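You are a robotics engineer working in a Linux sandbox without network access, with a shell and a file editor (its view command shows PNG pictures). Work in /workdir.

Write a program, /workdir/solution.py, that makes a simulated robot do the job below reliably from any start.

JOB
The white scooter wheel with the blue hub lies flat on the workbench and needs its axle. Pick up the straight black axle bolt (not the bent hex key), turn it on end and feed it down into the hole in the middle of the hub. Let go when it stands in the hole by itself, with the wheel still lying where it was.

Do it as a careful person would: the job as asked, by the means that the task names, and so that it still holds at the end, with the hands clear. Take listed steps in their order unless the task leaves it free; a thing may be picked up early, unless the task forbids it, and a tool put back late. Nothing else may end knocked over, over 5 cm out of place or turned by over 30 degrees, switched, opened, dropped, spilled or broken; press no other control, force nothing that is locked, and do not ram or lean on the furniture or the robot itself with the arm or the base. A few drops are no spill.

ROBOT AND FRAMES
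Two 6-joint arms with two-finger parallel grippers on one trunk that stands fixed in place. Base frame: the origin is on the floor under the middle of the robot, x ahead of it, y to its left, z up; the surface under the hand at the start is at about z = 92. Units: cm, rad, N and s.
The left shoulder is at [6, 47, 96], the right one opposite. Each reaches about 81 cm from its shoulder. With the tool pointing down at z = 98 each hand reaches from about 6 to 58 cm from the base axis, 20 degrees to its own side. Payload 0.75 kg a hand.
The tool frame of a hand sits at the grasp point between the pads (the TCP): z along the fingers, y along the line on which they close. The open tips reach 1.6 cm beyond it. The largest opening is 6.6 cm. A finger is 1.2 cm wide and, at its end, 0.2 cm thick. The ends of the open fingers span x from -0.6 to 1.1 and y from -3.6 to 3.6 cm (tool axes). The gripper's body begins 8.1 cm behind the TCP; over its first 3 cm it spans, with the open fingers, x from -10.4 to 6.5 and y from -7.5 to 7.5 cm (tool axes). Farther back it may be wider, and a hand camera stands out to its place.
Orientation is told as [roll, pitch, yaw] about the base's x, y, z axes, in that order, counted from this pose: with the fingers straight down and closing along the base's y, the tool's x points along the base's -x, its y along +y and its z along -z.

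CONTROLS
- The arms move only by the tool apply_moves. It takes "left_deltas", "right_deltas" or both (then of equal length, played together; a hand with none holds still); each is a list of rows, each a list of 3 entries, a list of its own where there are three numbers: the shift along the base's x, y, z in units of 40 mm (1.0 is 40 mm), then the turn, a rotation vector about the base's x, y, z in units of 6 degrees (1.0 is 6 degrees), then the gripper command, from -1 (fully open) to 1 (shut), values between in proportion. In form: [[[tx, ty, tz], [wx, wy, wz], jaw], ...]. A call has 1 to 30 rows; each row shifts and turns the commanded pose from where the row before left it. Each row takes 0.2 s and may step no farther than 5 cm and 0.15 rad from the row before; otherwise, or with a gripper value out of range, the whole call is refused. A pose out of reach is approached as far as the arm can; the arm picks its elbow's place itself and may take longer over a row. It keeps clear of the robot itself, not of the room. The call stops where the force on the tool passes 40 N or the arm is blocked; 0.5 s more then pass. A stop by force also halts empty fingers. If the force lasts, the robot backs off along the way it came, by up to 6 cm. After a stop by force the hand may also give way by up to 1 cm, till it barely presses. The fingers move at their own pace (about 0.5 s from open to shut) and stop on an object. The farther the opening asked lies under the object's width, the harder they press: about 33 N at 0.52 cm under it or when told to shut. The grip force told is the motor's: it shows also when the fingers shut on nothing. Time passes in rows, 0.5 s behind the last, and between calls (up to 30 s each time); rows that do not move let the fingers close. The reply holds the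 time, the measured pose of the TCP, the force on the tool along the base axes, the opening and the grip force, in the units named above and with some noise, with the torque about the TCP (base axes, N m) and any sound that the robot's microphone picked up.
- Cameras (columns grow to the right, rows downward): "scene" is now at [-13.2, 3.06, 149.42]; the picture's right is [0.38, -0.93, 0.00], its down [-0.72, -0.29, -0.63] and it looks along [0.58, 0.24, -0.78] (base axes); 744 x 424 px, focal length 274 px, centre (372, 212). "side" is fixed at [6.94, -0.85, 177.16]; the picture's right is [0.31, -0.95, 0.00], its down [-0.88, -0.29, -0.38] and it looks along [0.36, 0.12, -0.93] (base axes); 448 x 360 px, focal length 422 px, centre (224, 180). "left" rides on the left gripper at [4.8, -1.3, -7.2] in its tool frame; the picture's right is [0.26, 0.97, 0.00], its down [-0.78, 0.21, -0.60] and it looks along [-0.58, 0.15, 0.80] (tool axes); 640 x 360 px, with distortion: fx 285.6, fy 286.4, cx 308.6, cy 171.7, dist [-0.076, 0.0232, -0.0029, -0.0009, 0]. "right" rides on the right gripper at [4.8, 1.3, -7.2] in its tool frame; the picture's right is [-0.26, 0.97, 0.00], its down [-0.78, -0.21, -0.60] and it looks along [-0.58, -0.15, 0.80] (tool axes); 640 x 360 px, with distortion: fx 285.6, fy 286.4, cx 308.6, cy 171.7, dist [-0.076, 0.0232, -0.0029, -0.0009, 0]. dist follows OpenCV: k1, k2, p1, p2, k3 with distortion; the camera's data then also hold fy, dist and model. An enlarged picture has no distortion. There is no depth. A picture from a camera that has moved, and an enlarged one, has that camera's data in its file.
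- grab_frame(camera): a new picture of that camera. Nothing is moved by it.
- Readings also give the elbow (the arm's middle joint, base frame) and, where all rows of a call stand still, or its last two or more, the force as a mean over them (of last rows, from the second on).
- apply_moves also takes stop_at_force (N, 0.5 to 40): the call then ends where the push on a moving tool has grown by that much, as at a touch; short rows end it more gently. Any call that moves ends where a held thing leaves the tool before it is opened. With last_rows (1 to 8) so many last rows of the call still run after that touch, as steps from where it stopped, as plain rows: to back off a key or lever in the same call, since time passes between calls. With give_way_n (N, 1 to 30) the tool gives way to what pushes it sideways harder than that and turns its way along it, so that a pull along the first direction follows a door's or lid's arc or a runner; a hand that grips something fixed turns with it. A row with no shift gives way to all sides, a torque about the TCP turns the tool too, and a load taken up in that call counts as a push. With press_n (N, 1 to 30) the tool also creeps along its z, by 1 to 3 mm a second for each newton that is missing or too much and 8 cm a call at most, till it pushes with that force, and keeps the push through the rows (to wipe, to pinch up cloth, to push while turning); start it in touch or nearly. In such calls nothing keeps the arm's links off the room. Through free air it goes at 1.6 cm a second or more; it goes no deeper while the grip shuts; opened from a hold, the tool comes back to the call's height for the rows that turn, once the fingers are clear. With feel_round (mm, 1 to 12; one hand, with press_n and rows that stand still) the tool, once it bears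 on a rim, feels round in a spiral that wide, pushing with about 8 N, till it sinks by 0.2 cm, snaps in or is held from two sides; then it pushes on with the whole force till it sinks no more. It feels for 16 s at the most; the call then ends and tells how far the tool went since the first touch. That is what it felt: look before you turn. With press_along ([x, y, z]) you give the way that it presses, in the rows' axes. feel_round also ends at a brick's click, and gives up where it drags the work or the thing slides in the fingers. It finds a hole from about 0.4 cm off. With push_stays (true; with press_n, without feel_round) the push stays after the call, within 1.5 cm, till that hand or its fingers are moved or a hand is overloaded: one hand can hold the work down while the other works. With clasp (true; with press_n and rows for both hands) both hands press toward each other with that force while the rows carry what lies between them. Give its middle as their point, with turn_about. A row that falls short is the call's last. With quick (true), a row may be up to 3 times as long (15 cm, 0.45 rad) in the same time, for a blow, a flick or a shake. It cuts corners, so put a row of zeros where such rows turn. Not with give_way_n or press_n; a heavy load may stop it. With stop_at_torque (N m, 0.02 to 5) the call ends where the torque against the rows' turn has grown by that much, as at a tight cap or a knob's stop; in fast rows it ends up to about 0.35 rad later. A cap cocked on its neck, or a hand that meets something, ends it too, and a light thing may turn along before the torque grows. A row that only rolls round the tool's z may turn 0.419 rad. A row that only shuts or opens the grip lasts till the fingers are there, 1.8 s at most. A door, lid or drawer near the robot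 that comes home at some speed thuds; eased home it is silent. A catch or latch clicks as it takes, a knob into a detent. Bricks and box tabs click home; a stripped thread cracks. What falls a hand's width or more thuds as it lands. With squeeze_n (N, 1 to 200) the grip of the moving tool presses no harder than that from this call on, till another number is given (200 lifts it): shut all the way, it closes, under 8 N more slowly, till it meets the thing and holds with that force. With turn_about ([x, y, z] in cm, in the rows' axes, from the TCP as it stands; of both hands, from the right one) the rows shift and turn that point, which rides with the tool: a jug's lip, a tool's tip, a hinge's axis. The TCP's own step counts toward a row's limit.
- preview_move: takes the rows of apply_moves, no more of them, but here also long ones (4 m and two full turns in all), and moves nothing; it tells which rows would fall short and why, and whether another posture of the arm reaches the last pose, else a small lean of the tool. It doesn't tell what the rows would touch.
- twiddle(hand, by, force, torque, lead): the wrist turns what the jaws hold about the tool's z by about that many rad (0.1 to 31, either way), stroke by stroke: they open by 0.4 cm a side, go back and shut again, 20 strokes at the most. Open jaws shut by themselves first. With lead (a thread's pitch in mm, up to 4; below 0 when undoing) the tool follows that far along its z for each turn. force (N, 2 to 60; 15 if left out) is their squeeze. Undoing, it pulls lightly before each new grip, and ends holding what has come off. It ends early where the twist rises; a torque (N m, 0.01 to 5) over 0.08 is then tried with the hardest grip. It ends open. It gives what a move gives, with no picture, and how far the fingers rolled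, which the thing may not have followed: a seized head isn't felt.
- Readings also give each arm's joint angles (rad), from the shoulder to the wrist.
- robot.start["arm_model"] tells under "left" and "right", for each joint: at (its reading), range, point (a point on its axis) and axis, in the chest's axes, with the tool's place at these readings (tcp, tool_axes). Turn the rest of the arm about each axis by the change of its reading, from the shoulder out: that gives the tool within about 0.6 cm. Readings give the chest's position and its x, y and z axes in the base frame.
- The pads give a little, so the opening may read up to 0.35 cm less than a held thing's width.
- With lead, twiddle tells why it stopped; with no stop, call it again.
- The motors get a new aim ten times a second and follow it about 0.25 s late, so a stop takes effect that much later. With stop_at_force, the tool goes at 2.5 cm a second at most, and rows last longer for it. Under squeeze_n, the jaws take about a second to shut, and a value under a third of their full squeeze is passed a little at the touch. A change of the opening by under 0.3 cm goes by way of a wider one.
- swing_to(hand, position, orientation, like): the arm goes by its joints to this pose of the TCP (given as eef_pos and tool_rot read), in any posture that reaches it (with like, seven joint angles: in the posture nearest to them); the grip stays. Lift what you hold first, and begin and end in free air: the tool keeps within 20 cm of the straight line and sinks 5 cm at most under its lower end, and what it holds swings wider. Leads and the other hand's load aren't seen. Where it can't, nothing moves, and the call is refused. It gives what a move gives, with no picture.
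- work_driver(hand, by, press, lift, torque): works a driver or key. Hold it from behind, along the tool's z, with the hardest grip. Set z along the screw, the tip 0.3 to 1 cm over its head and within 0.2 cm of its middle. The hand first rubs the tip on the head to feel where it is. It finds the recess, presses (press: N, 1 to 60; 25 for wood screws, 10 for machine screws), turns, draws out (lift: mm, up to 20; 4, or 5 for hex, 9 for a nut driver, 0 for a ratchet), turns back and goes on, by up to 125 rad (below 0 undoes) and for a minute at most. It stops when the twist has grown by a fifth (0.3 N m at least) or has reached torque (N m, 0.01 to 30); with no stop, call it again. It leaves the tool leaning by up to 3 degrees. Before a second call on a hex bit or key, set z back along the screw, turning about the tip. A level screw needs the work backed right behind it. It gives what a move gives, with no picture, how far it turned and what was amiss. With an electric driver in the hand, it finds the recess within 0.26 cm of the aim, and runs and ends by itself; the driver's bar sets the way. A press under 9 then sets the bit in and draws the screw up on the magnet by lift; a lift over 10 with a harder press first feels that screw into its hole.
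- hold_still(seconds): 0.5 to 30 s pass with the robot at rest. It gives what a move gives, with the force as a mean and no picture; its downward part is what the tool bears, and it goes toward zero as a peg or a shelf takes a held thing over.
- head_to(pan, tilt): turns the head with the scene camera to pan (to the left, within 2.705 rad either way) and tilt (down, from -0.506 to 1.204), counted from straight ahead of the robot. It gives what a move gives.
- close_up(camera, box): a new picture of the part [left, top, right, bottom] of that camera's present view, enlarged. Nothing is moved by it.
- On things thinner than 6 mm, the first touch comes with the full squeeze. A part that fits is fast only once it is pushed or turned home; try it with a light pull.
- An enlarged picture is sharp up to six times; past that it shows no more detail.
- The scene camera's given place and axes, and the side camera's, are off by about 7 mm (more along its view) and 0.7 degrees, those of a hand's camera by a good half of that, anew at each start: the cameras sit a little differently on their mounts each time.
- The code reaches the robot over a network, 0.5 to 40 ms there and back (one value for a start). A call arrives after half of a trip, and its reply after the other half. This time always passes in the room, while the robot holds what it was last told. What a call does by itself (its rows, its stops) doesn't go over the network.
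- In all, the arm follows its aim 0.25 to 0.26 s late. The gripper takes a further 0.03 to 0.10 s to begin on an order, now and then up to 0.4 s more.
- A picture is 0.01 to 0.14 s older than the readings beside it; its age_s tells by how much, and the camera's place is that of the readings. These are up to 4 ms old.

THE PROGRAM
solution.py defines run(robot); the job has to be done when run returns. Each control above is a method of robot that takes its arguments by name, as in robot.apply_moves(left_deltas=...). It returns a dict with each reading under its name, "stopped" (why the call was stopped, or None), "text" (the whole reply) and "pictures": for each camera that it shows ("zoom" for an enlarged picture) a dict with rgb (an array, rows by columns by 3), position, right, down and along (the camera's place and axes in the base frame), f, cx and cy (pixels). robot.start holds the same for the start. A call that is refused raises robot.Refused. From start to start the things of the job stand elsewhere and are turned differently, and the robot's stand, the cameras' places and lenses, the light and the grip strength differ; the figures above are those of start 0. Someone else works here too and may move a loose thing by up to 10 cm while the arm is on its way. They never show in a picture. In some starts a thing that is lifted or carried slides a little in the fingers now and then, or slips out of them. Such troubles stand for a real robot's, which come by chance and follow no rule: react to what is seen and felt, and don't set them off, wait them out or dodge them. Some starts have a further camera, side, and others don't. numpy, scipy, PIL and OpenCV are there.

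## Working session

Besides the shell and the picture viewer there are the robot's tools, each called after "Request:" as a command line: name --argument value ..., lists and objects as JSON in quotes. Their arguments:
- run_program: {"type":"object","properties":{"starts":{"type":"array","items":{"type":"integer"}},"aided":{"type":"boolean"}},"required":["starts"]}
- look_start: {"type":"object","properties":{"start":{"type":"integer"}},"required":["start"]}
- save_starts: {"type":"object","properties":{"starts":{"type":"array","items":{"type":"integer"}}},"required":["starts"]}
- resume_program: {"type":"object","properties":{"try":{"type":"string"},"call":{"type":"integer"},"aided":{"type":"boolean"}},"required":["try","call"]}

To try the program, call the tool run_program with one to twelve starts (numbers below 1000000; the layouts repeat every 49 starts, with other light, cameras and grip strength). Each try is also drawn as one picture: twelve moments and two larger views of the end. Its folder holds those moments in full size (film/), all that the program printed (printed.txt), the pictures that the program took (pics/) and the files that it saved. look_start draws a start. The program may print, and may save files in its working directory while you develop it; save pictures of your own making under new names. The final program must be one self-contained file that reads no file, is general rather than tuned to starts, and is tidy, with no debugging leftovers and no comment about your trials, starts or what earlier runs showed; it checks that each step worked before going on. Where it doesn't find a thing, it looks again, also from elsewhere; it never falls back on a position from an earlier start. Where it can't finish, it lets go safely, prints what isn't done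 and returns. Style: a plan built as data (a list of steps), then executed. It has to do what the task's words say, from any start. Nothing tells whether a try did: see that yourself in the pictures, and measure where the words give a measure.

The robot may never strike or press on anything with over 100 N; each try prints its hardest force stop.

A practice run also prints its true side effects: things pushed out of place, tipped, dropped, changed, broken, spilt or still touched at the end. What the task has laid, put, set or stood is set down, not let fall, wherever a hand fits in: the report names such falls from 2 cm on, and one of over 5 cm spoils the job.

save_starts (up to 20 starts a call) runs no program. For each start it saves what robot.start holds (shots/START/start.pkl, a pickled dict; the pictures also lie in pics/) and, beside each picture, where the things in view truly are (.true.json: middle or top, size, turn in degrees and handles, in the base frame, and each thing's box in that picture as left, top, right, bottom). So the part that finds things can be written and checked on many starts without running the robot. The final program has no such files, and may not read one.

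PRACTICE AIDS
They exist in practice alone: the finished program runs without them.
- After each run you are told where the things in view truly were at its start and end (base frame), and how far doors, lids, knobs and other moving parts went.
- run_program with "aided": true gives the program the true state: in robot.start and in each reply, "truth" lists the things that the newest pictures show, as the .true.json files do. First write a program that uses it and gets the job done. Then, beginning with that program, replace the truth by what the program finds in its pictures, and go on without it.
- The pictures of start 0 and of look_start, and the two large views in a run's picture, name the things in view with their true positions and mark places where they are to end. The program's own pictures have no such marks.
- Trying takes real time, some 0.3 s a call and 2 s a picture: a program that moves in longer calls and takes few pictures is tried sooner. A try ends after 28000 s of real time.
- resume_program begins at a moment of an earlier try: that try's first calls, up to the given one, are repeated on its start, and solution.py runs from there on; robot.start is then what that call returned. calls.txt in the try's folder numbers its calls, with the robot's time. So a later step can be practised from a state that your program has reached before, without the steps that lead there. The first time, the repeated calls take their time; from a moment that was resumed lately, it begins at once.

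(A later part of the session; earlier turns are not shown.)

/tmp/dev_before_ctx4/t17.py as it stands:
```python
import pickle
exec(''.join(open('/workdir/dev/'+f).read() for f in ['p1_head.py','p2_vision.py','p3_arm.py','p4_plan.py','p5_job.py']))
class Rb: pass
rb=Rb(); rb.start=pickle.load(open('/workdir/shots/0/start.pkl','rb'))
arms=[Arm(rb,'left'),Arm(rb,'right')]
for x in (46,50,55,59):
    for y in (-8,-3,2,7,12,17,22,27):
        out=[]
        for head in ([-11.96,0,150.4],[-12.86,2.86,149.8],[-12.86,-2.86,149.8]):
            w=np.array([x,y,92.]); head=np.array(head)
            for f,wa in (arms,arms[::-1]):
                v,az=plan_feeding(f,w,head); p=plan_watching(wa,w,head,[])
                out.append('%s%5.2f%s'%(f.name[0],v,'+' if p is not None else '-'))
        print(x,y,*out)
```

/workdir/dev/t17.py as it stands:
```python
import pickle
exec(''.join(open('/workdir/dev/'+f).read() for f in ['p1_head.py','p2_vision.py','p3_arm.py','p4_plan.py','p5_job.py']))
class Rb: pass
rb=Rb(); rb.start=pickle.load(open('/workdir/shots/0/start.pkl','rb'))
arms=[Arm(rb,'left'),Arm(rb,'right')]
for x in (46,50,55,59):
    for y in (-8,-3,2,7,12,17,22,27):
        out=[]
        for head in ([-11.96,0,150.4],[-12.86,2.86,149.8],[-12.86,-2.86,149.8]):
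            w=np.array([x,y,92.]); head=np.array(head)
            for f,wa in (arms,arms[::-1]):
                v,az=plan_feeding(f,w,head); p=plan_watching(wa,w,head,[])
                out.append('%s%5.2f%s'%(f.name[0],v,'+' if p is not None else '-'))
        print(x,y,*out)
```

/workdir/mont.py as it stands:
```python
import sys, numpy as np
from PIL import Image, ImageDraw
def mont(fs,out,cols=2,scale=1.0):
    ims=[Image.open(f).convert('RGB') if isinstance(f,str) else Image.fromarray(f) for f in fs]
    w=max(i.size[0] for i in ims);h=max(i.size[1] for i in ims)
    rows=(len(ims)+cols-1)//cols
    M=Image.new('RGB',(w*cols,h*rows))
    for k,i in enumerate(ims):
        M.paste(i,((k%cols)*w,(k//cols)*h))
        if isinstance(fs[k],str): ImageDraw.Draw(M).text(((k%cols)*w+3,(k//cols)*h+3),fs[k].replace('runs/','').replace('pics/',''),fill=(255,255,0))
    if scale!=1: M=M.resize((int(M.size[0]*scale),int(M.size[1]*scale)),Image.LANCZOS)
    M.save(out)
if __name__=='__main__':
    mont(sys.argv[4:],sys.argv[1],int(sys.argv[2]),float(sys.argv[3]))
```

View /workdir/runs/021_start156/film.png

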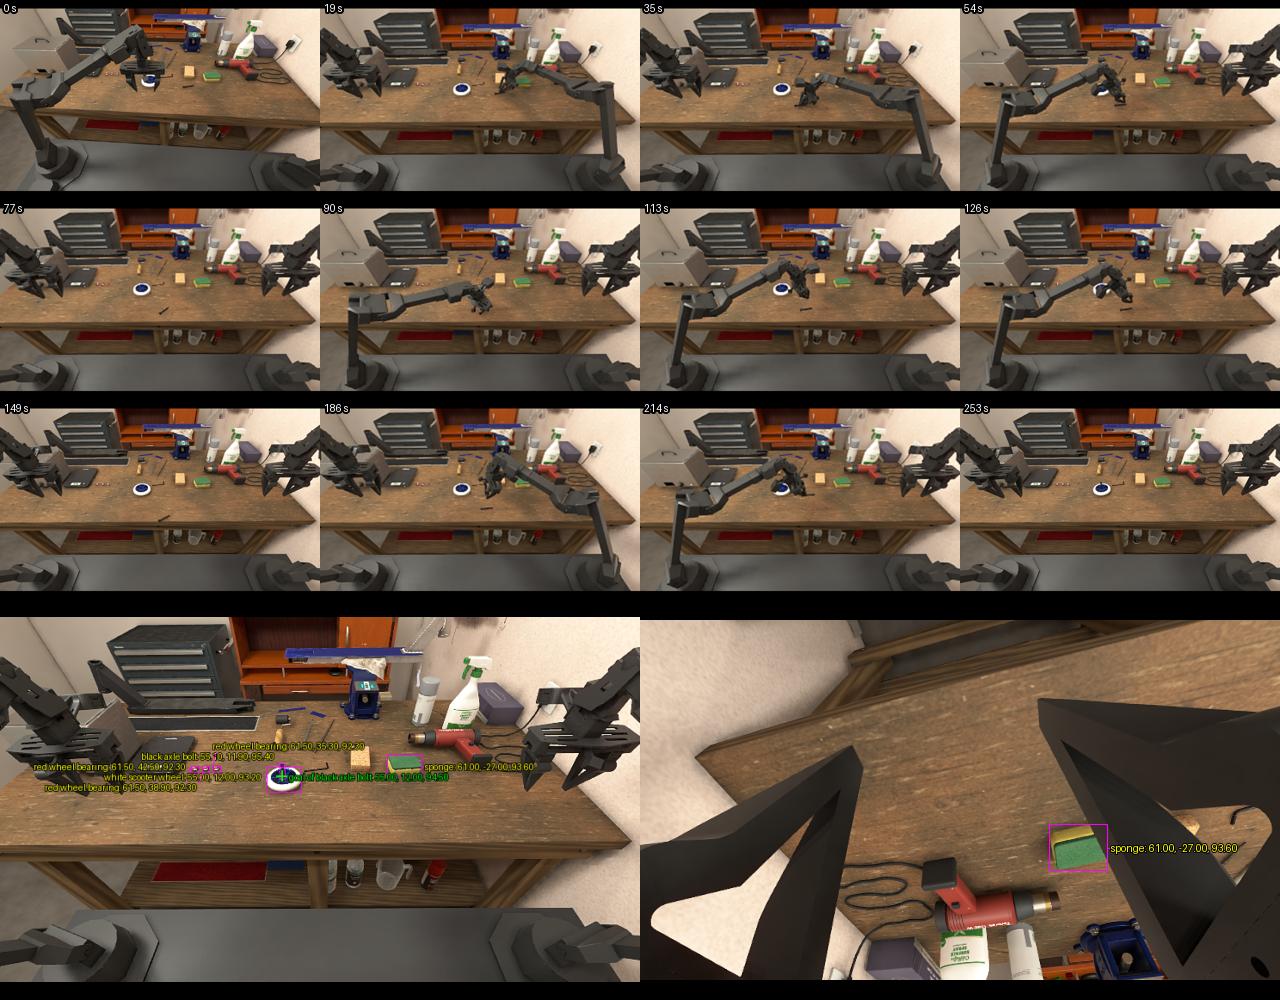

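```bash
cd /workdir && ls runs/021_start156; sed -n 1,200p runs/021_start156/calls.txt | cut -c1-170 | sed -n 15,45p
```

```text
calls.txt
film
film.png
pics
printed.txt
solution.py
15 19.9 s apply_moves
16 20.6 s apply_moves
17 21.4 s apply_moves
18 22.1 s apply_moves
19 22.8 s apply_moves
20 23.7 s apply_moves
21 24.4 s apply_moves
22 25.1 s apply_moves
23 26.4 s apply_moves
24 27.5 s apply_moves
25 29.4 s apply_moves
26 30.3 s apply_moves
27 31.1 s apply_moves
28 31.8 s apply_moves
29 32.5 s apply_moves
30 33.2 s apply_moves
31 33.9 s apply_moves
32 34.6 s apply_moves
33 35.3 s apply_moves
34 36.0 s apply_moves
35 36.7 s apply_moves
36 37.4 s apply_moves
37 38.1 s apply_moves
38 40.3 s apply_moves
39 41.8 s apply_moves
40 42.5 s apply_moves
41 46.8 s apply_moves
42 47.8 s head_to
43 47.9 s grab_frame
44 47.9 s close_up
45 48.9 s close_up
```

Request:
run_program --starts '[30,31,32,33,34,35,36,37,38,39]'

```text
start 30: the program ran to its end; ended at 118 s after 107 calls; force stops 0; side effects: none; picture: runs/022_start30/film.png
truly, at the start (base frame, cm): black axle bolt middle [34.9, 1.3, 92.6], turned 45.0 degrees; white scooter wheel middle [50.0, 17.0, 93.2], turned -90.0 degrees; 5 mm hex key middle [57.0, 7.0, 92.2], turned -80.0 degrees; sanding block middle [60.0, -8.0, 93.5], turned -5.0 degrees; sponge middle [56.0, -22.0, 93.6]; red wheel bearing middle [56.5, 40.3, 92.3], turned -90.0 degrees
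truly, at the end (base frame, cm): black axle bolt middle [49.9, 16.9, 95.4], turned 79.0 degrees; white scooter wheel middle [50.0, 17.0, 93.2], turned -90.0 degrees; red wheel bearing middle [56.5, 40.3, 92.3], turned -90.0 degrees; red wheel bearing middle [56.5, 43.9, 92.3], turned -90.0 degrees; red wheel bearing middle [56.5, 47.5, 92.3], turned -90.0 degrees; parts scale tare button middle [55.4, 55.5, 93.9], slid to -0.0 (shut 0.0, open 0.2); heat gun switch middle [62.6, -45.2, 97.2], slid to -0.0 (shut 0.0, open 1.4); sponge middle [56.0, -22.0, 93.6]
truly, parts that move: parts scale tare button slides from 0 (shut) to 2 (open) mm: -0 at the start, -0 to -0 on the way, -0 at the end; heat gun switch slides from 0 (shut) to 14 (open) mm: -0 at the start, -0 to -0 on the way, -0 at the end; roller drum turns from 0 (shut) to 360 (open) degrees: -0.2 at the start, -0.2 to -0.2 on the way, -0.2 at the end
Done: the bolt stands in the hub by itself.

start 31: the program ran to its end; ended at 126 s after 102 calls; force stops 0; side effects: none; picture: runs/022_start31/film.png
truly, at the start (base frame, cm): black axle bolt middle [39.0, -1.6, 92.6], turned -168.0 degrees; white scooter wheel middle [50.0, 22.0, 93.2], turned -90.0 degrees; sponge middle [56.0, -17.0, 93.6]; 5 mm hex key middle [57.0, 12.0, 92.2], turned -80.0 degrees; sanding block middle [60.0, -3.0, 93.5], turned -5.0 degrees; red wheel bearing middle [56.5, 45.3, 92.3], turned -90.0 degrees; red wheel bearing middle [56.5, 48.9, 92.3], turned -90.0 degrees; red wheel bearing middle [56.5, 52.5, 92.3], turned -90.0 degrees
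truly, at the end (base frame, cm): black axle bolt middle [49.9, 22.0, 95.4], turned 83.0 degrees; white scooter wheel middle [50.0, 22.0, 93.2], turned -90.0 degrees; red wheel bearing middle [56.5, 45.3, 92.3], turned -90.0 degrees; red wheel bearing middle [56.5, 48.9, 92.3], turned -90.0 degrees; red wheel bearing middle [56.5, 52.5, 92.3], turned -90.0 degrees; heat gun switch middle [62.6, -40.2, 97.2], slid to -0.0 (shut 0.0, open 1.4); parts scale tare button middle [55.4, 60.5, 93.9], slid to -0.0 (shut 0.0, open 0.2); sponge middle [56.0, -17.0, 93.6]
truly, parts that move: heat gun switch slides from 0 (shut) to 14 (open) mm: -0 at the start, -0 to -0 on the way, -0 at the end; roller drum turns from 0 (shut) to 360 (open) degrees: -0.2 at the start, -0.2 to -0.2 on the way, -0.2 at the end; parts scale tare button slides from 0 (shut) to 2 (open) mm: -0 at the start, -0 to -0 on the way, -0 at the end
Done: the bolt stands in the hub by itself.

start 32: the program ran to its end; ended at 72 s after 59 calls; force stops 0; side effects: none; picture: runs/022_start32/film.png
truly, at the start (base frame, cm): black axle bolt middle [46.7, -12.6, 92.6], turned 56.0 degrees; white scooter wheel middle [50.0, 12.0, 93.2], turned -90.0 degrees; sponge middle [56.0, -27.0, 93.6]; sanding block middle [60.0, -13.0, 93.5], turned -5.0 degrees; 5 mm hex key middle [57.0, 2.0, 92.2], turned -80.0 degrees; red wheel bearing middle [56.5, 35.3, 92.3], turned -90.0 degrees
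truly, at the end (base frame, cm): black axle bolt middle [50.0, 11.9, 95.4], turned -110.0 degrees; white scooter wheel middle [50.0, 12.0, 93.2], turned -90.0 degrees; red wheel bearing middle [56.5, 38.9, 92.3], turned -90.0 degrees; red wheel bearing middle [56.5, 42.5, 92.3], turned -90.0 degrees; red wheel bearing middle [56.5, 35.3, 92.3], turned -90.0 degrees; sponge middle [56.0, -27.0, 93.6]; heat gun switch middle [62.6, -50.2, 97.2], slid to -0.0 (shut 0.0, open 1.4)
truly, parts that move: parts scale tare button slides from 0 (shut) to 2 (open) mm: -0 at the start, -0 to -0 on the way, -0 at the end; heat gun switch slides from 0 (shut) to 14 (open) mm: -0 at the start, -0 to -0 on the way, -0 at the end; roller drum turns from 0 (shut) to 360 (open) degrees: -0.2 at the start, -0.2 to -0.2 on the way, -0.2 at the end
Done: the bolt stands in the hub by itself.

start 33: the program ran to its end; ended at 77 s after 68 calls; force stops 0; side effects: none; picture: runs/022_start33/film.png
truly, at the start (base frame, cm): black axle bolt middle [47.3, -5.7, 92.6], turned 96.0 degrees; white scooter wheel middle [60.0, -3.0, 93.2], turned -90.0 degrees; 5 mm hex key middle [67.0, -13.0, 92.2], turned -80.0 degrees
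truly, at the end (base frame, cm): black axle bolt middle [59.8, -3.1, 95.4], turned -117.0 degrees; white scooter wheel middle [60.0, -3.0, 93.2], turned -90.0 degrees
truly, parts that move: parts scale tare button slides from 0 (shut) to 2 (open) mm: -0 at the start, -0 to -0 on the way, -0 at the end; roller drum turns from 0 (shut) to 360 (open) degrees: -0.2 at the start, -0.2 to -0.2 on the way, -0.2 at the end
Done: the bolt stands in the hub by itself.

start 34: the program ran to its end; ended at 123 s after 98 calls; force stops 0; side effects: none; picture: runs/022_start34/film.png
truly, at the start (base frame, cm): black axle bolt middle [33.3, -4.0, 92.6], turned -45.0 degrees; white scooter wheel middle [50.0, -3.0, 93.2], turned -90.0 degrees; 5 mm hex key middle [57.0, -13.0, 92.2], turned -80.0 degrees; sanding block middle [60.0, -28.0, 93.5], turned -5.0 degrees; red wheel bearing middle [56.5, 20.3, 92.3], turned -90.0 degrees; red wheel bearing middle [56.5, 23.9, 92.3], turned -90.0 degrees; sponge middle [56.0, -42.0, 93.6]; red wheel bearing middle [56.5, 27.5, 92.3], turned -90.0 degrees; parts scale tare button middle [55.4, 35.5, 93.9], slid to -0.0 (shut 0.0, open 0.2)
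truly, at the end (base frame, cm): black axle bolt middle [49.9, -3.0, 95.4], turned -157.0 degrees; white scooter wheel middle [50.0, -3.0, 93.2], turned -90.0 degrees; parts scale tare button middle [55.4, 35.5, 93.9], slid to -0.0 (shut 0.0, open 0.2); sponge middle [56.0, -42.0, 93.6]; red wheel bearing middle [56.5, 27.5, 92.3], turned -90.0 degrees; red wheel bearing middle [56.5, 23.9, 92.3], turned -90.0 degrees; sanding block middle [60.0, -28.0, 93.5], turned -5.0 degrees; red wheel bearing middle [56.5, 20.3, 92.3], turned -90.0 degrees; parts scale middle [64.0, 41.0, 92.9], turned -90.0 degrees
truly, parts that move: parts scale tare button slides from 0 (shut) to 2 (open) mm: -0 at the start, -0 to -0 on the way, -0 at the end; ultrasonic bath power button slides from 0 (shut) to 2 (open) mm: -0 at the start, -0 to -0 on the way, -0 at the end; ultrasonic bath timer knob turns from 0 (shut) to 270 (open) degrees: 0 at the start, 0 to 0 on the way, 0 at the end; roller drum turns from 0 (shut) to 360 (open) degrees: -0.2 at the start, -0.2 to -0.2 on the way, -0.2 at the end
Setback: the bolt is not where it was.
Setback: the bolt is not between the fingers.
Done: the bolt stands in the hub by itself.

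start 35: the program ran to its end; ended at 68 s after 64 calls; force stops 0; side effects: none; picture: runs/022_start35/film.png
truly, at the start (base frame, cm): black axle bolt middle [40.2, -17.0, 92.6], turned -84.0 degrees; white scooter wheel middle [55.0, -8.0, 93.2], turned -90.0 degrees; ultrasonic bath power button middle [58.7, 50.5, 94.6], slid to -0.0 (shut 0.0, open 0.2); ultrasonic bath timer knob middle [58.1, 56.6, 95.2], turned to 0.0 degrees (shut 0.0, open 270.0); 5 mm hex key middle [62.0, -18.0, 92.2], turned -80.0 degrees; sanding block middle [65.0, -33.0, 93.5], turned -5.0 degrees; sponge middle [61.0, -47.0, 93.6]; bath lid middle [67.7, 60.0, 111.6], turned -90.0 degrees; parts scale tare button middle [60.4, 30.5, 93.9], slid to -0.0 (shut 0.0, open 0.2); ultrasonic bath middle [67.7, 60.0, 101.0], turned -90.0 degrees
truly, at the end (base frame, cm): black axle bolt middle [54.9, -8.1, 95.4], turned -98.0 degrees; white scooter wheel middle [55.0, -8.0, 93.2], turned -90.0 degrees; ultrasonic bath timer knob middle [58.1, 56.6, 95.2], turned to 0.0 degrees (shut 0.0, open 270.0); sponge middle [61.0, -47.0, 93.6]; parts scale tare button middle [60.4, 30.5, 93.9], slid to -0.0 (shut 0.0, open 0.2)
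truly, parts that move: ultrasonic bath power button slides from 0 (shut) to 2 (open) mm: -0 at the start, -0 to -0 on the way, -0 at the end; ultrasonic bath timer knob turns from 0 (shut) to 270 (open) degrees: 0 at the start, 0 to 0 on the way, 0 at the end; parts scale tare button slides from 0 (shut) to 2 (open) mm: -0 at the start, -0 to -0 on the way, -0 at the end; roller drum turns from 0 (shut) to 360 (open) degrees: -0.2 at the start, -0.2 to -0.2 on the way, -0.2 at the end
Done: the bolt stands in the hub by itself.

start 36: the program ran to its end; ended at 76 s after 59 calls; force stops 0; side effects: none; picture: runs/022_start36/film.png
truly, at the start (base frame, cm): black axle bolt middle [39.5, -0.5, 92.6], turned 39.0 degrees; white scooter wheel middle [50.0, 12.0, 93.2], turned -90.0 degrees; 5 mm hex key middle [57.0, 2.0, 92.2], turned -80.0 degrees; sanding block middle [60.0, -13.0, 93.5], turned -5.0 degrees; sponge middle [56.0, -27.0, 93.6]; red wheel bearing middle [56.5, 35.3, 92.3], turned -90.0 degrees
truly, at the end (base frame, cm): black axle bolt middle [49.9, 11.9, 95.4], turned -83.0 degrees; white scooter wheel middle [50.0, 12.0, 93.2], turned -90.0 degrees; red wheel bearing middle [56.5, 38.9, 92.3], turned -90.0 degrees; red wheel bearing middle [56.5, 42.5, 92.3], turned -90.0 degrees; red wheel bearing middle [56.5, 35.3, 92.3], turned -90.0 degrees; sponge middle [56.0, -27.0, 93.6]; heat gun switch middle [62.6, -50.2, 97.2], slid to -0.0 (shut 0.0, open 1.4)
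truly, parts that move: parts scale tare button slides from 0 (shut) to 2 (open) mm: -0 at the start, -0 to -0 on the way, -0 at the end; heat gun switch slides from 0 (shut) to 14 (open) mm: -0 at the start, -0 to -0 on the way, -0 at the end; roller drum turns from 0 (shut) to 360 (open) degrees: -0.2 at the start, -0.2 to -0.2 on the way, -0.2 at the end
Done: the bolt stands in the hub by itself.

start 37: the program ran to its end; ended at 64 s after 58 calls; force stops 0; side effects: none; picture: runs/022_start37/film.png
truly, at the start (base frame, cm): black axle bolt middle [44.4, -23.6, 92.6], turned -105.0 degrees; white scooter wheel middle [50.0, -3.0, 93.2], turned -90.0 degrees; ultrasonic bath power button middle [53.7, 55.5, 94.6], slid to -0.0 (shut 0.0, open 0.2); ultrasonic bath timer knob middle [53.1, 61.6, 95.2], turned to 0.0 degrees (shut 0.0, open 270.0); parts scale tare button middle [55.4, 35.5, 93.9], slid to -0.0 (shut 0.0, open 0.2); bath lid middle [62.7, 65.0, 111.6], turned -90.0 degrees; parts scale middle [64.0, 41.0, 92.9], turned -90.0 degrees; ultrasonic bath middle [62.7, 65.0, 101.0], turned -90.0 degrees; red wheel bearing middle [56.5, 27.5, 92.3], turned -90.0 degrees; red wheel bearing middle [56.5, 23.9, 92.3], turned -90.0 degrees; 5 mm hex key middle [57.0, -13.0, 92.2], turned -80.0 degrees; red wheel bearing middle [56.5, 20.3, 92.3], turned -90.0 degrees; sanding block middle [60.0, -28.0, 93.5], turned -5.0 degrees; sponge middle [56.0, -42.0, 93.6]
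truly, at the end (base frame, cm): black axle bolt middle [50.1, -3.1, 95.4], turned -100.0 degrees; white scooter wheel middle [50.0, -3.0, 93.2], turned -90.0 degrees; parts scale tare button middle [55.4, 35.5, 93.9], slid to -0.0 (shut 0.0, open 0.2); sponge middle [56.0, -42.0, 93.6]; ultrasonic bath timer knob middle [53.1, 61.6, 95.2], turned to 0.0 degrees (shut 0.0, open 270.0); red wheel bearing middle [56.5, 27.5, 92.3], turned -90.0 degrees; red wheel bearing middle [56.5, 23.9, 92.3], turned -90.0 degrees; sanding block middle [60.0, -28.0, 93.5], turned -5.0 degrees; red wheel bearing middle [56.5, 20.3, 92.3], turned -90.0 degrees
truly, parts that move: ultrasonic bath power button slides from 0 (shut) to 2 (open) mm: -0 at the start, -0 to -0 on the way, -0 at the end; ultrasonic bath timer knob turns from 0 (shut) to 270 (open) degrees: 0 at the start, 0 to 0 on the way, 0 at the end; parts scale tare button slides from 0 (shut) to 2 (open) mm: -0 at the start, -0 to -0 on the way, -0 at the end; roller drum turns from 0 (shut) to 360 (open) degrees: -0.2 at the start, -0.2 to -0.2 on the way, -0.2 at the end
Done: the bolt stands in the hub by itself.

start 38: the program ran to its end; ended at 112 s after 95 calls; force stops 0; side effects: none; picture: runs/022_start38/film.png
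truly, at the start (base frame, cm): black axle bolt middle [43.9, -7.6, 92.6], turned 159.0 degrees; white scooter wheel middle [50.0, 7.0, 93.2], turned -90.0 degrees; 5 mm hex key middle [57.0, -3.0, 92.2], turned -80.0 degrees; sanding block middle [60.0, -18.0, 93.5], turned -5.0 degrees; sponge middle [56.0, -32.0, 93.6]; red wheel bearing middle [56.5, 30.3, 92.3], turned -90.0 degrees; red wheel bearing middle [56.5, 33.9, 92.3], turned -90.0 degrees
truly, at the end (base frame, cm): black axle bolt middle [49.9, 7.1, 95.4], turned 39.0 degrees; white scooter wheel middle [50.0, 7.0, 93.2], turned -90.0 degrees; parts scale tare button middle [55.4, 45.5, 93.9], slid to -0.0 (shut 0.0, open 0.2); sponge middle [56.0, -32.0, 93.6]; red wheel bearing middle [56.5, 37.5, 92.3], turned -90.0 degrees; red wheel bearing middle [56.5, 33.9, 92.3], turned -90.0 degrees; red wheel bearing middle [56.5, 30.3, 92.3], turned -90.0 degrees; ultrasonic bath power button middle [53.7, 65.5, 94.6], slid to -0.0 (shut 0.0, open 0.2); heat gun switch middle [62.6, -55.2, 97.2], slid to -0.0 (shut 0.0, open 1.4)
truly, parts that move: heat gun switch slides from 0 (shut) to 14 (open) mm: -0 at the start, -0 to -0 on the way, -0 at the end; parts scale tare button slides from 0 (shut) to 2 (open) mm: -0 at the start, -0 to -0 on the way, -0 at the end; roller drum turns from 0 (shut) to 360 (open) degrees: -0.2 at the start, -0.2 to -0.2 on the way, -0.2 at the end; ultrasonic bath power button slides from 0 (shut) to 2 (open) mm: -0 at the start, -0 to -0 on the way, -0 at the end
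Done: the bolt stands in the hub by itself.

start 39: the program ran to its end; ended at 110 s after 100 calls; force stops 0; side effects: none; picture: runs/022_start39/film.png
truly, at the start (base frame, cm): black axle bolt middle [37.0, -9.7, 92.6], turned -99.0 degrees; white scooter wheel middle [50.0, -3.0, 93.2], turned -90.0 degrees; 5 mm hex key middle [57.0, -13.0, 92.2], turned -80.0 degrees; red wheel bearing middle [56.5, 20.3, 92.3], turned -90.0 degrees; sanding block middle [60.0, -28.0, 93.5], turned -5.0 degrees; red wheel bearing middle [56.5, 23.9, 92.3], turned -90.0 degrees; sponge middle [56.0, -42.0, 93.6]; red wheel bearing middle [56.5, 27.5, 92.3], turned -90.0 degrees
truly, at the end (base frame, cm): black axle bolt middle [50.0, -2.9, 95.4], turned -67.0 degrees; white scooter wheel middle [50.0, -3.0, 93.2], turned -90.0 degrees; sponge middle [56.0, -42.0, 93.6]; red wheel bearing middle [56.5, 27.5, 92.3], turned -90.0 degrees; red wheel bearing middle [56.5, 23.9, 92.3], turned -90.0 degrees; sanding block middle [60.0, -28.0, 93.5], turned -5.0 degrees; red wheel bearing middle [56.5, 20.3, 92.3], turned -90.0 degrees; bath lid middle [62.7, 65.0, 111.6], turned -90.0 degrees; parts scale middle [64.0, 41.0, 92.9], turned -90.0 degrees
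truly, parts that move: ultrasonic bath timer knob turns from 0 (shut) to 270 (open) degrees: 0 at the start, 0 to 0 on the way, 0 at the end; parts scale tare button slides from 0 (shut) to 2 (open) mm: -0 at the start, -0 to -0 on the way, -0 at the end; roller drum turns from 0 (shut) to 360 (open) degrees: -0.2 at the start, -0.2 to -0.2 on the way, -0.2 at the end
Done: the bolt stands in the hub by itself.
```

```bash
cd /workdir && python3 mont.py /tmp/m.png 4 0.5 $(for s in 30 31 32 33 34 35 36 37 38 39; do ls runs/022_start$s/pics/*_zoom.png | sort -t/ -k4 -n | tail -2 | head -1; done); sed -i 's/for x in (46,50,55,59)/for x in (42,46,60,63)/; s/for y in (-8,-3,2,7,12,17,22,27)/for y in (-16,-8,-3,2,7,12,22,30)/' dev/t17.py; python3 dev/t17.py | cut -c1-26 | tr '\n' ';'
```

```text
42 -16 l 0.33+ r 1.00+ l 0;42 -8 l 0.97+ r 1.00+ l 0.;42 -3 l 1.00+ r 1.00+ l 1.;42 2 l 1.00+ r 1.00+ l 1.0;42 7 l 1.00+ r 1.00+ l 1.0;42 12 l 1.00+ r 0.75+ l 1.;42 22 l 1.00+ r-0.67+ l 1.;42 30 l 1.00+ r-1.84+ l 1.;46 -16 l-0.03+ r 1.00+ l-0;46 -8 l 0.92+ r 1.00+ l 0.;46 -3 l 1.00+ r 1.00+ l 1.;46 2 l 1.00+ r 1.00+ l 1.0;46 7 l 1.00+ r 0.94+ l 1.0;46 12 l 1.00+ r 0.54+ l 1.;46 22 l 1.00+ r-0.92+ l 1.;46 30 l 1.00+ r-2.14+ l 1.;60 -16 l-1.49+ r 1.00+ l-1;60 -8 l-0.65+ r 0.92+ l-0.;60 -3 l 0.10+ r 0.68+ l 0.;60 2 l 0.64+ r 0.21+ l 0.5;60 7 l 0.92+ r-0.62+ l 0.9;60 12 l 0.97+ r-0.98+ l 0.;60 22 l 1.00+ r-2.29+ l 1.;60 30 l 1.00- r-3.40+ l 1.;63 -16 l-1.83+ r 0.95+ l-1;63 -8 l-0.86+ r 0.73+ l-0.;63 -3 l-0.62+ r 0.34+ l-0.;63 2 l 0.24+ r-0.35+ l 0.1;63 7 l 0.72+ r-0.74+ l 0.6;63 12 l 0.92+ r-1.34+ l 0.;63 22 l 1.00+ r-2.61+ l 1.;63 30 l 1.00- r-3.71+ l 1.;
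```

View /tmp/m.png

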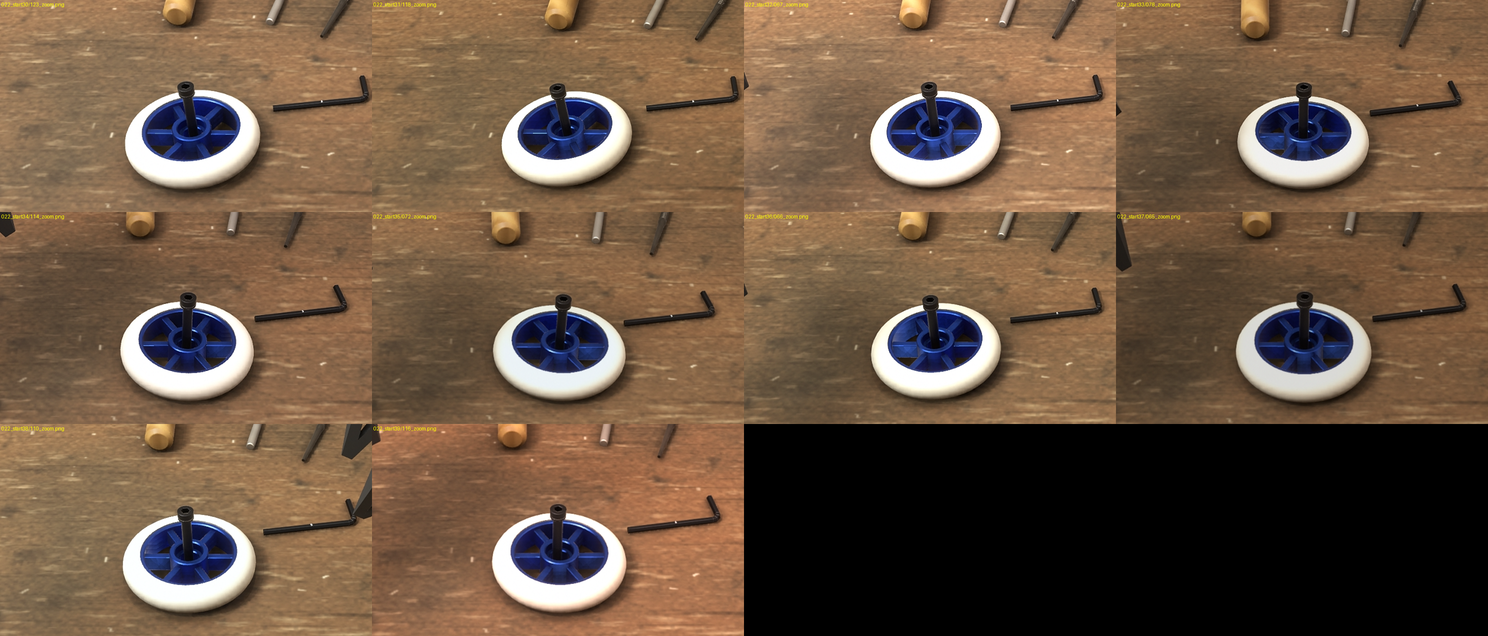

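Request:
run_program --starts '[40,41,42,43,44,45,46,47,48]'

```text
start 40: the program ran to its end; ended at 120 s after 105 calls; force stops 0; side effects: none; picture: runs/023_start40/film.png
truly, at the start (base frame, cm): black axle bolt middle [37.1, -5.5, 92.6], turned -118.0 degrees; white scooter wheel middle [55.0, 12.0, 93.2], turned -90.0 degrees; 5 mm hex key middle [62.0, 2.0, 92.2], turned -80.0 degrees; sanding block middle [65.0, -13.0, 93.5], turned -5.0 degrees; sponge middle [61.0, -27.0, 93.6]
truly, at the end (base frame, cm): black axle bolt middle [54.8, 11.9, 95.4], turned 99.0 degrees; white scooter wheel middle [55.0, 12.0, 93.2], turned -90.0 degrees; parts scale tare button middle [60.4, 50.5, 93.9], slid to -0.0 (shut 0.0, open 0.2); red wheel bearing middle [61.5, 38.9, 92.3], turned -90.0 degrees; red wheel bearing middle [61.5, 42.5, 92.3], turned -90.0 degrees; red wheel bearing middle [61.5, 35.3, 92.3], turned -90.0 degrees; sponge middle [61.0, -27.0, 93.6]
truly, parts that move: parts scale tare button slides from 0 (shut) to 2 (open) mm: -0 at the start, -0 to -0 on the way, -0 at the end; roller drum turns from 0 (shut) to 360 (open) degrees: -0.2 at the start, -0.2 to -0.2 on the way, -0.2 at the end
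Done: the bolt stands in the hub by itself.

start 41: the program ran to its end; ended at 90 s after 84 calls; force stops 0; side effects: none; picture: runs/023_start41/film.png
truly, at the start (base frame, cm): black axle bolt middle [33.3, 20.1, 92.6], turned -110.0 degrees; white scooter wheel middle [50.0, 22.0, 93.2], turned -90.0 degrees; red wheel bearing middle [56.5, 45.3, 92.3], turned -90.0 degrees; heat gun switch middle [62.6, -40.2, 97.2], slid to -0.0 (shut 0.0, open 1.4); 5 mm hex key middle [57.0, 12.0, 92.2], turned -80.0 degrees; red wheel bearing middle [56.5, 48.9, 92.3], turned -90.0 degrees; red wheel bearing middle [56.5, 52.5, 92.3], turned -90.0 degrees; heat gun cord middle [64.6, -57.2, 93.0]; heat gun middle [63.8, -33.5, 95.1], turned -90.0 degrees
truly, at the end (base frame, cm): black axle bolt middle [49.8, 22.1, 95.4], turned 149.0 degrees; white scooter wheel middle [50.0, 22.0, 93.2], turned -90.0 degrees; red wheel bearing middle [56.5, 45.3, 92.3], turned -90.0 degrees; red wheel bearing middle [56.5, 48.9, 92.3], turned -90.0 degrees; red wheel bearing middle [56.5, 52.5, 92.3], turned -90.0 degrees; heat gun switch middle [62.6, -40.2, 97.2], slid to -0.0 (shut 0.0, open 1.4); parts scale tare button middle [55.4, 60.5, 93.9], slid to -0.0 (shut 0.0, open 0.2); sponge middle [56.0, -17.0, 93.6]
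truly, parts that move: heat gun switch slides from 0 (shut) to 14 (open) mm: -0 at the start, -0 to -0 on the way, -0 at the end; roller drum turns from 0 (shut) to 360 (open) degrees: -0.2 at the start, -0.2 to -0.2 on the way, -0.2 at the end; parts scale tare button slides from 0 (shut) to 2 (open) mm: -0 at the start, -0 to -0 on the way, -0 at the end
Setback: the bolt is not where it was.
Done: the bolt stands in the hub by itself.

start 42: the program ran to its end; ended at 141 s after 109 calls; force stops 0; side effects: none; picture: runs/023_start42/film.png
truly, at the start (base frame, cm): black axle bolt middle [43.4, -7.5, 92.6], turned 6.0 degrees; white scooter wheel middle [50.0, 17.0, 93.2], turned -90.0 degrees; 5 mm hex key middle [57.0, 7.0, 92.2], turned -80.0 degrees; sanding block middle [60.0, -8.0, 93.5], turned -5.0 degrees; sponge middle [56.0, -22.0, 93.6]
truly, at the end (base frame, cm): black axle bolt middle [50.1, 17.1, 95.4], turned 143.0 degrees; white scooter wheel middle [50.0, 17.0, 93.2], turned -90.0 degrees; red wheel bearing middle [56.5, 40.3, 92.3], turned -90.0 degrees; red wheel bearing middle [56.5, 43.9, 92.3], turned -90.0 degrees; red wheel bearing middle [56.5, 47.5, 92.3], turned -90.0 degrees; parts scale tare button middle [55.4, 55.5, 93.9], slid to -0.0 (shut 0.0, open 0.2); heat gun switch middle [62.6, -45.2, 97.2], slid to -0.0 (shut 0.0, open 1.4); sponge middle [56.0, -22.0, 93.6]
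truly, parts that move: heat gun switch slides from 0 (shut) to 14 (open) mm: -0 at the start, -0 to -0 on the way, -0 at the end; roller drum turns from 0 (shut) to 360 (open) degrees: -0.2 at the start, -0.2 to -0.2 on the way, -0.2 at the end; parts scale tare button slides from 0 (shut) to 2 (open) mm: -0 at the start, -0 to -0 on the way, -0 at the end
Setback: the bolt is not where it was.
Done: the bolt stands in the hub by itself.

start 43: the program ran to its end; ended at 121 s after 102 calls; force stops 0; side effects: none; picture: runs/023_start43/film.png
truly, at the start (base frame, cm): black axle bolt middle [45.4, -3.5, 92.6], turned -88.0 degrees; white scooter wheel middle [50.0, 7.0, 93.2], turned -90.0 degrees; 5 mm hex key middle [57.0, -3.0, 92.2], turned -80.0 degrees; sanding block middle [60.0, -18.0, 93.5], turned -5.0 degrees; red wheel bearing middle [56.5, 30.3, 92.3], turned -90.0 degrees; sponge middle [56.0, -32.0, 93.6]; red wheel bearing middle [56.5, 33.9, 92.3], turned -90.0 degrees; red wheel bearing middle [56.5, 37.5, 92.3], turned -90.0 degrees
truly, at the end (base frame, cm): black axle bolt middle [49.8, 7.1, 95.4], turned 132.0 degrees; white scooter wheel middle [50.0, 7.0, 93.2], turned -90.0 degrees; parts scale tare button middle [55.4, 45.5, 93.9], slid to -0.0 (shut 0.0, open 0.2); sponge middle [56.0, -32.0, 93.6]; red wheel bearing middle [56.5, 37.5, 92.3], turned -90.0 degrees; red wheel bearing middle [56.5, 33.9, 92.3], turned -90.0 degrees; red wheel bearing middle [56.5, 30.3, 92.3], turned -90.0 degrees; ultrasonic bath power button middle [53.7, 65.5, 94.6], slid to -0.0 (shut 0.0, open 0.2); heat gun switch middle [62.6, -55.2, 97.2], slid to -0.0 (shut 0.0, open 1.4)
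truly, parts that move: heat gun switch slides from 0 (shut) to 14 (open) mm: -0 at the start, -0 to -0 on the way, -0 at the end; parts scale tare button slides from 0 (shut) to 2 (open) mm: -0 at the start, -0 to -0 on the way, -0 at the end; roller drum turns from 0 (shut) to 360 (open) degrees: -0.2 at the start, -0.2 to -0.2 on the way, -0.2 at the end; ultrasonic bath power button slides from 0 (shut) to 2 (open) mm: -0 at the start, -0 to -0 on the way, -0 at the end
Done: the bolt stands in the hub by itself.

start 44: the program ran to its end; ended at 593 s after 329 calls; force stops 0; side effects: axle on the floor; picture: runs/023_start44/film.png
truly, at the start (base frame, cm): black axle bolt middle [40.9, 10.9, 92.6], turned 29.0 degrees; white scooter wheel middle [50.0, 22.0, 93.2], turned -90.0 degrees; 5 mm hex key middle [57.0, 12.0, 92.2], turned -80.0 degrees; heat gun switch middle [62.6, -40.2, 97.2], slid to -0.0 (shut 0.0, open 1.4); red wheel bearing middle [56.5, 45.3, 92.3], turned -90.0 degrees; heat gun cord middle [64.6, -57.2, 93.0]; heat gun middle [63.8, -33.5, 95.1], turned -90.0 degrees; sanding block middle [60.0, -3.0, 93.5], turned -5.0 degrees
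truly, at the end (base frame, cm): black axle bolt middle [35.3, 0.9, 0.4], turned 149.0 degrees; white scooter wheel middle [50.0, 22.0, 93.2], turned -90.0 degrees; red wheel bearing middle [56.5, 45.3, 92.3], turned -90.0 degrees; red wheel bearing middle [56.5, 48.9, 92.3], turned -90.0 degrees; red wheel bearing middle [56.5, 52.5, 92.3], turned -90.0 degrees; heat gun switch middle [62.6, -40.2, 97.2], slid to -0.0 (shut 0.0, open 1.4); parts scale tare button middle [55.4, 60.5, 93.9], slid to -0.0 (shut 0.0, open 0.2); sponge middle [56.0, -17.0, 93.6]
truly, parts that move: heat gun switch slides from 0 (shut) to 14 (open) mm: -0 at the start, -0 to -0 on the way, -0 at the end; parts scale tare button slides from 0 (shut) to 2 (open) mm: -0 at the start, -0 to -0 on the way, -0 at the end; cleaner spray trigger turns from 0 (shut) to 20 (open) degrees: -0 at the start, -0 to -0 on the way, -0 at the end
Setback: the bolt is not between the fingers.
Setback: the bolt is not between the fingers.
Setback: the bolt does not stand in the hub.
Setback: the bolt does not stand in the hub.
Setback: the bolt does not stand in the hub.
Setback: the bolt does not stand in the hub.
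Setback: the bolt does not stand in the hub.
Setback: the bolt does not stand in the hub.
Setback: the bolt does not stand in the hub.
Setback: the bolt does not stand in the hub.
Not done: the bolt has not been stood in the hub.

start 45: the program ran to its end; ended at 232 s after 161 calls; force stops 0; side effects: none; picture: runs/023_start45/film.png
truly, at the start (base frame, cm): black axle bolt middle [55.5, 8.8, 92.6], turned 163.0 degrees; white scooter wheel middle [55.0, 17.0, 93.2], turned -90.0 degrees; sponge middle [61.0, -22.0, 93.6]; 5 mm hex key middle [62.0, 7.0, 92.2], turned -80.0 degrees; sanding block middle [65.0, -8.0, 93.5], turned -5.0 degrees; red wheel bearing middle [61.5, 40.3, 92.3], turned -90.0 degrees
truly, at the end (base frame, cm): black axle bolt middle [54.8, 17.0, 95.4], turned 142.0 degrees; white scooter wheel middle [55.0, 17.0, 93.2], turned -91.0 degrees; red wheel bearing middle [61.5, 40.3, 92.3], turned -90.0 degrees; red wheel bearing middle [61.5, 43.9, 92.3], turned -90.0 degrees; red wheel bearing middle [61.5, 47.5, 92.3], turned -90.0 degrees; parts scale tare button middle [60.4, 55.5, 93.9], slid to -0.0 (shut 0.0, open 0.2)
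truly, parts that move: parts scale tare button slides from 0 (shut) to 2 (open) mm: -0 at the start, -0 to -0 on the way, -0 at the end; roller drum turns from 0 (shut) to 360 (open) degrees: -0.2 at the start, -0.2 to -0.2 on the way, -0.2 at the end; heat gun switch slides from 0 (shut) to 14 (open) mm: -0 at the start, -0 to -0 on the way, -0 at the end
Setback: the bolt does not stand in the hub.
Done: the bolt stands in the hub by itself.

start 46: the program ran to its end; ended at 134 s after 108 calls; force stops 0; side effects: none; picture: runs/023_start46/film.png
truly, at the start (base frame, cm): black axle bolt middle [42.4, -7.1, 92.6], turned 38.0 degrees; white scooter wheel middle [55.0, 2.0, 93.2], turned -90.0 degrees; 5 mm hex key middle [62.0, -8.0, 92.2], turned -80.0 degrees; red wheel bearing middle [61.5, 25.3, 92.3], turned -90.0 degrees; sanding block middle [65.0, -23.0, 93.5], turned -5.0 degrees
truly, at the end (base frame, cm): black axle bolt middle [55.1, 2.2, 95.4], turned 82.0 degrees; white scooter wheel middle [55.0, 2.0, 93.2], turned -90.0 degrees; parts scale tare button middle [60.4, 40.5, 93.9], slid to -0.0 (shut 0.0, open 0.2); sponge middle [61.0, -37.0, 93.6]; red wheel bearing middle [61.5, 32.5, 92.3], turned -90.0 degrees; red wheel bearing middle [61.5, 28.9, 92.3], turned -90.0 degrees
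truly, parts that move: ultrasonic bath power button slides from 0 (shut) to 2 (open) mm: -0 at the start, -0 to -0 on the way, -0 at the end; parts scale tare button slides from 0 (shut) to 2 (open) mm: -0 at the start, -0 to -0 on the way, -0 at the end; roller drum turns from 0 (shut) to 360 (open) degrees: -0.2 at the start, -0.2 to -0.2 on the way, -0.2 at the end
Setback: the bolt is not where it was.
Done: the bolt stands in the hub by itself.

start 47: the program ran to its end; ended at 130 s after 109 calls; force stops 0; side effects: none; picture: runs/023_start47/film.png
truly, at the start (base frame, cm): black axle bolt middle [38.9, -10.8, 92.6], turned -130.0 degrees; white scooter wheel middle [50.0, 7.0, 93.2], turned -90.0 degrees; 5 mm hex key middle [57.0, -3.0, 92.2], turned -80.0 degrees; sanding block middle [60.0, -18.0, 93.5], turned -5.0 degrees; sponge middle [56.0, -32.0, 93.6]; red wheel bearing middle [56.5, 30.3, 92.3], turned -90.0 degrees; red wheel bearing middle [56.5, 33.9, 92.3], turned -90.0 degrees
truly, at the end (base frame, cm): black axle bolt middle [50.2, 7.2, 95.4], turned 104.0 degrees; white scooter wheel middle [50.0, 7.0, 93.2], turned -90.0 degrees; parts scale tare button middle [55.4, 45.5, 93.9], slid to -0.0 (shut 0.0, open 0.2); sponge middle [56.0, -32.0, 93.6]; red wheel bearing middle [56.5, 37.5, 92.3], turned -90.0 degrees; red wheel bearing middle [56.5, 33.9, 92.3], turned -90.0 degrees; red wheel bearing middle [56.5, 30.3, 92.3], turned -90.0 degrees; heat gun switch middle [62.6, -55.2, 97.2], slid to -0.0 (shut 0.0, open 1.4); ultrasonic bath power button middle [53.7, 65.5, 94.6], slid to -0.0 (shut 0.0, open 0.2)
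truly, parts that move: ultrasonic bath power button slides from 0 (shut) to 2 (open) mm: -0 at the start, -0 to -0 on the way, -0 at the end; heat gun switch slides from 0 (shut) to 14 (open) mm: -0 at the start, -0 to -0 on the way, -0 at the end; parts scale tare button slides from 0 (shut) to 2 (open) mm: -0 at the start, -0 to -0 on the way, -0 at the end; roller drum turns from 0 (shut) to 360 (open) degrees: -0.2 at the start, -0.2 to -0.2 on the way, -0.2 at the end
Setback: the bolt is not where it was.
Done: the bolt stands in the hub by itself.

start 48: the program ran to its end; ended at 127 s after 109 calls; force stops 0; side effects: none; picture: runs/023_start48/film.png
truly, at the start (base frame, cm): black axle bolt middle [42.8, 5.9, 92.6], turned 147.0 degrees; white scooter wheel middle [50.0, 22.0, 93.2], turned -90.0 degrees; red wheel bearing middle [56.5, 45.3, 92.3], turned -90.0 degrees; red wheel bearing middle [56.5, 48.9, 92.3], turned -90.0 degrees; red wheel bearing middle [56.5, 52.5, 92.3], turned -90.0 degrees; 5 mm hex key middle [57.0, 12.0, 92.2], turned -80.0 degrees; parts scale tare button middle [55.4, 60.5, 93.9], slid to -0.0 (shut 0.0, open 0.2); heat gun switch middle [62.6, -40.2, 97.2], slid to -0.0 (shut 0.0, open 1.4); rubber tape roller middle [76.7, 24.7, 93.5], turned -90.0 degrees; heat gun cord middle [64.6, -57.2, 93.0]; heat gun middle [63.8, -33.5, 95.1], turned -90.0 degrees
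truly, at the end (base frame, cm): black axle bolt middle [50.0, 22.0, 95.4], turned 58.0 degrees; white scooter wheel middle [50.0, 22.0, 93.2], turned -90.0 degrees; red wheel bearing middle [56.5, 45.3, 92.3], turned -90.0 degrees; red wheel bearing middle [56.5, 48.9, 92.3], turned -90.0 degrees; red wheel bearing middle [56.5, 52.5, 92.3], turned -90.0 degrees; heat gun switch middle [62.6, -40.2, 97.2], slid to -0.0 (shut 0.0, open 1.4); parts scale tare button middle [55.4, 60.5, 93.9], slid to -0.0 (shut 0.0, open 0.2); sponge middle [56.0, -17.0, 93.6]
truly, parts that move: parts scale tare button slides from 0 (shut) to 2 (open) mm: -0 at the start, -0 to -0 on the way, -0 at the end; heat gun switch slides from 0 (shut) to 14 (open) mm: -0 at the start, -0 to -0 on the way, -0 at the end; roller drum turns from 0 (shut) to 360 (open) degrees: -0.2 at the start, -0.2 to -0.2 on the way, -0.2 at the end
Setback: the bolt is not where it was.
Done: the bolt stands in the hub by itself.
```

```bash
cd /workdir && grep -n "head_to\|grab_frame" runs/023_start44/calls.txt | head -24 | tr '\n' ';'; ls runs/023_start44/pics | grep png | head -32 | tr '\n' ' '; ls runs/023_start44/film; echo; ls runs/023_start45/pics | grep png | tr '\n' ' '
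```

```text
3:3 4.7 s head_to;4:4 4.7 s grab_frame;9:9 15.1 s grab_frame;11:11 16.9 s grab_frame;26:26 37.2 s head_to;27:27 37.2 s grab_frame;32:32 47.2 s grab_frame;34:34 49.1 s grab_frame;49:49 69.1 s head_to;50:50 69.1 s grab_frame;54:54 72.8 s head_to;55:55 72.8 s grab_frame;62:62 79.4 s head_to;63:63 79.5 s grab_frame;68:68 84.9 s grab_frame;75:75 104.7 s grab_frame;81:81 126.3 s grab_frame;85:85 133.2 s head_to;86:86 133.2 s grab_frame;91:91 137.6 s head_to;92:92 137.6 s grab_frame;98:98 142.9 s head_to;99:99 142.9 s grab_frame;104:104 148.1 s grab_frame;000_left.png 000_right.png 000_scene.png 000_side.png 004_scene.png 005_zoom.png 006_zoom.png 010_left.png 012_left.png 032_scene.png 033_zoom.png 034_zoom.png 038_left.png 040_left.png 059_scene.png 060_zoom.png 061_zoom.png 062_zoom.png 064_scene.png 065_zoom.png 066_zoom.png 067_zoom.png 068_zoom.png 069_zoom.png 070_zoom.png 073_scene.png 074_zoom.png 075_zoom.png 076_zoom.png 079_left.png 080_zoom.png 081_zoom.png 00_0s.png
01_36s.png
02_69s.png
03_104s.png
04_163s.png
05_231s.png
06_277s.png
07_369s.png
08_458s.png
09_502s.png
10_537s.png
11_593s.png

000_left.png 000_right.png 000_scene.png 000_side.png 005_scene.png 006_zoom.png 007_zoom.png 009_scene.png 010_zoom.png 011_zoom.png 012_zoom.png 014_scene.png 015_zoom.png 016_zoom.png 018_left.png 019_zoom.png 020_zoom.png 028_right.png 029_zoom.png 030_zoom.png 036_right.png 037_zoom.png 038_zoom.png 042_scene.png 043_zoom.png 045_scene.png 046_zoom.png 047_zoom.png 048_zoom.png 049_zoom.png 051_scene.png 052_zoom.png 053_zoom.png 056_left.png 057_zoom.png 059_zoom.png 064_right.png 065_zoom.png 066_zoom.png 073_left.png 075_left.png 113_scene.png 114_zoom.png 115_zoom.png 118_left.png 120_left.png 146_right.png 147_zoom.png 148_zoom.png 155_zoom.png 156_zoom.png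 173_zoom.png 174_zoom.png 181_zoom.png 182_zoom.png 
```

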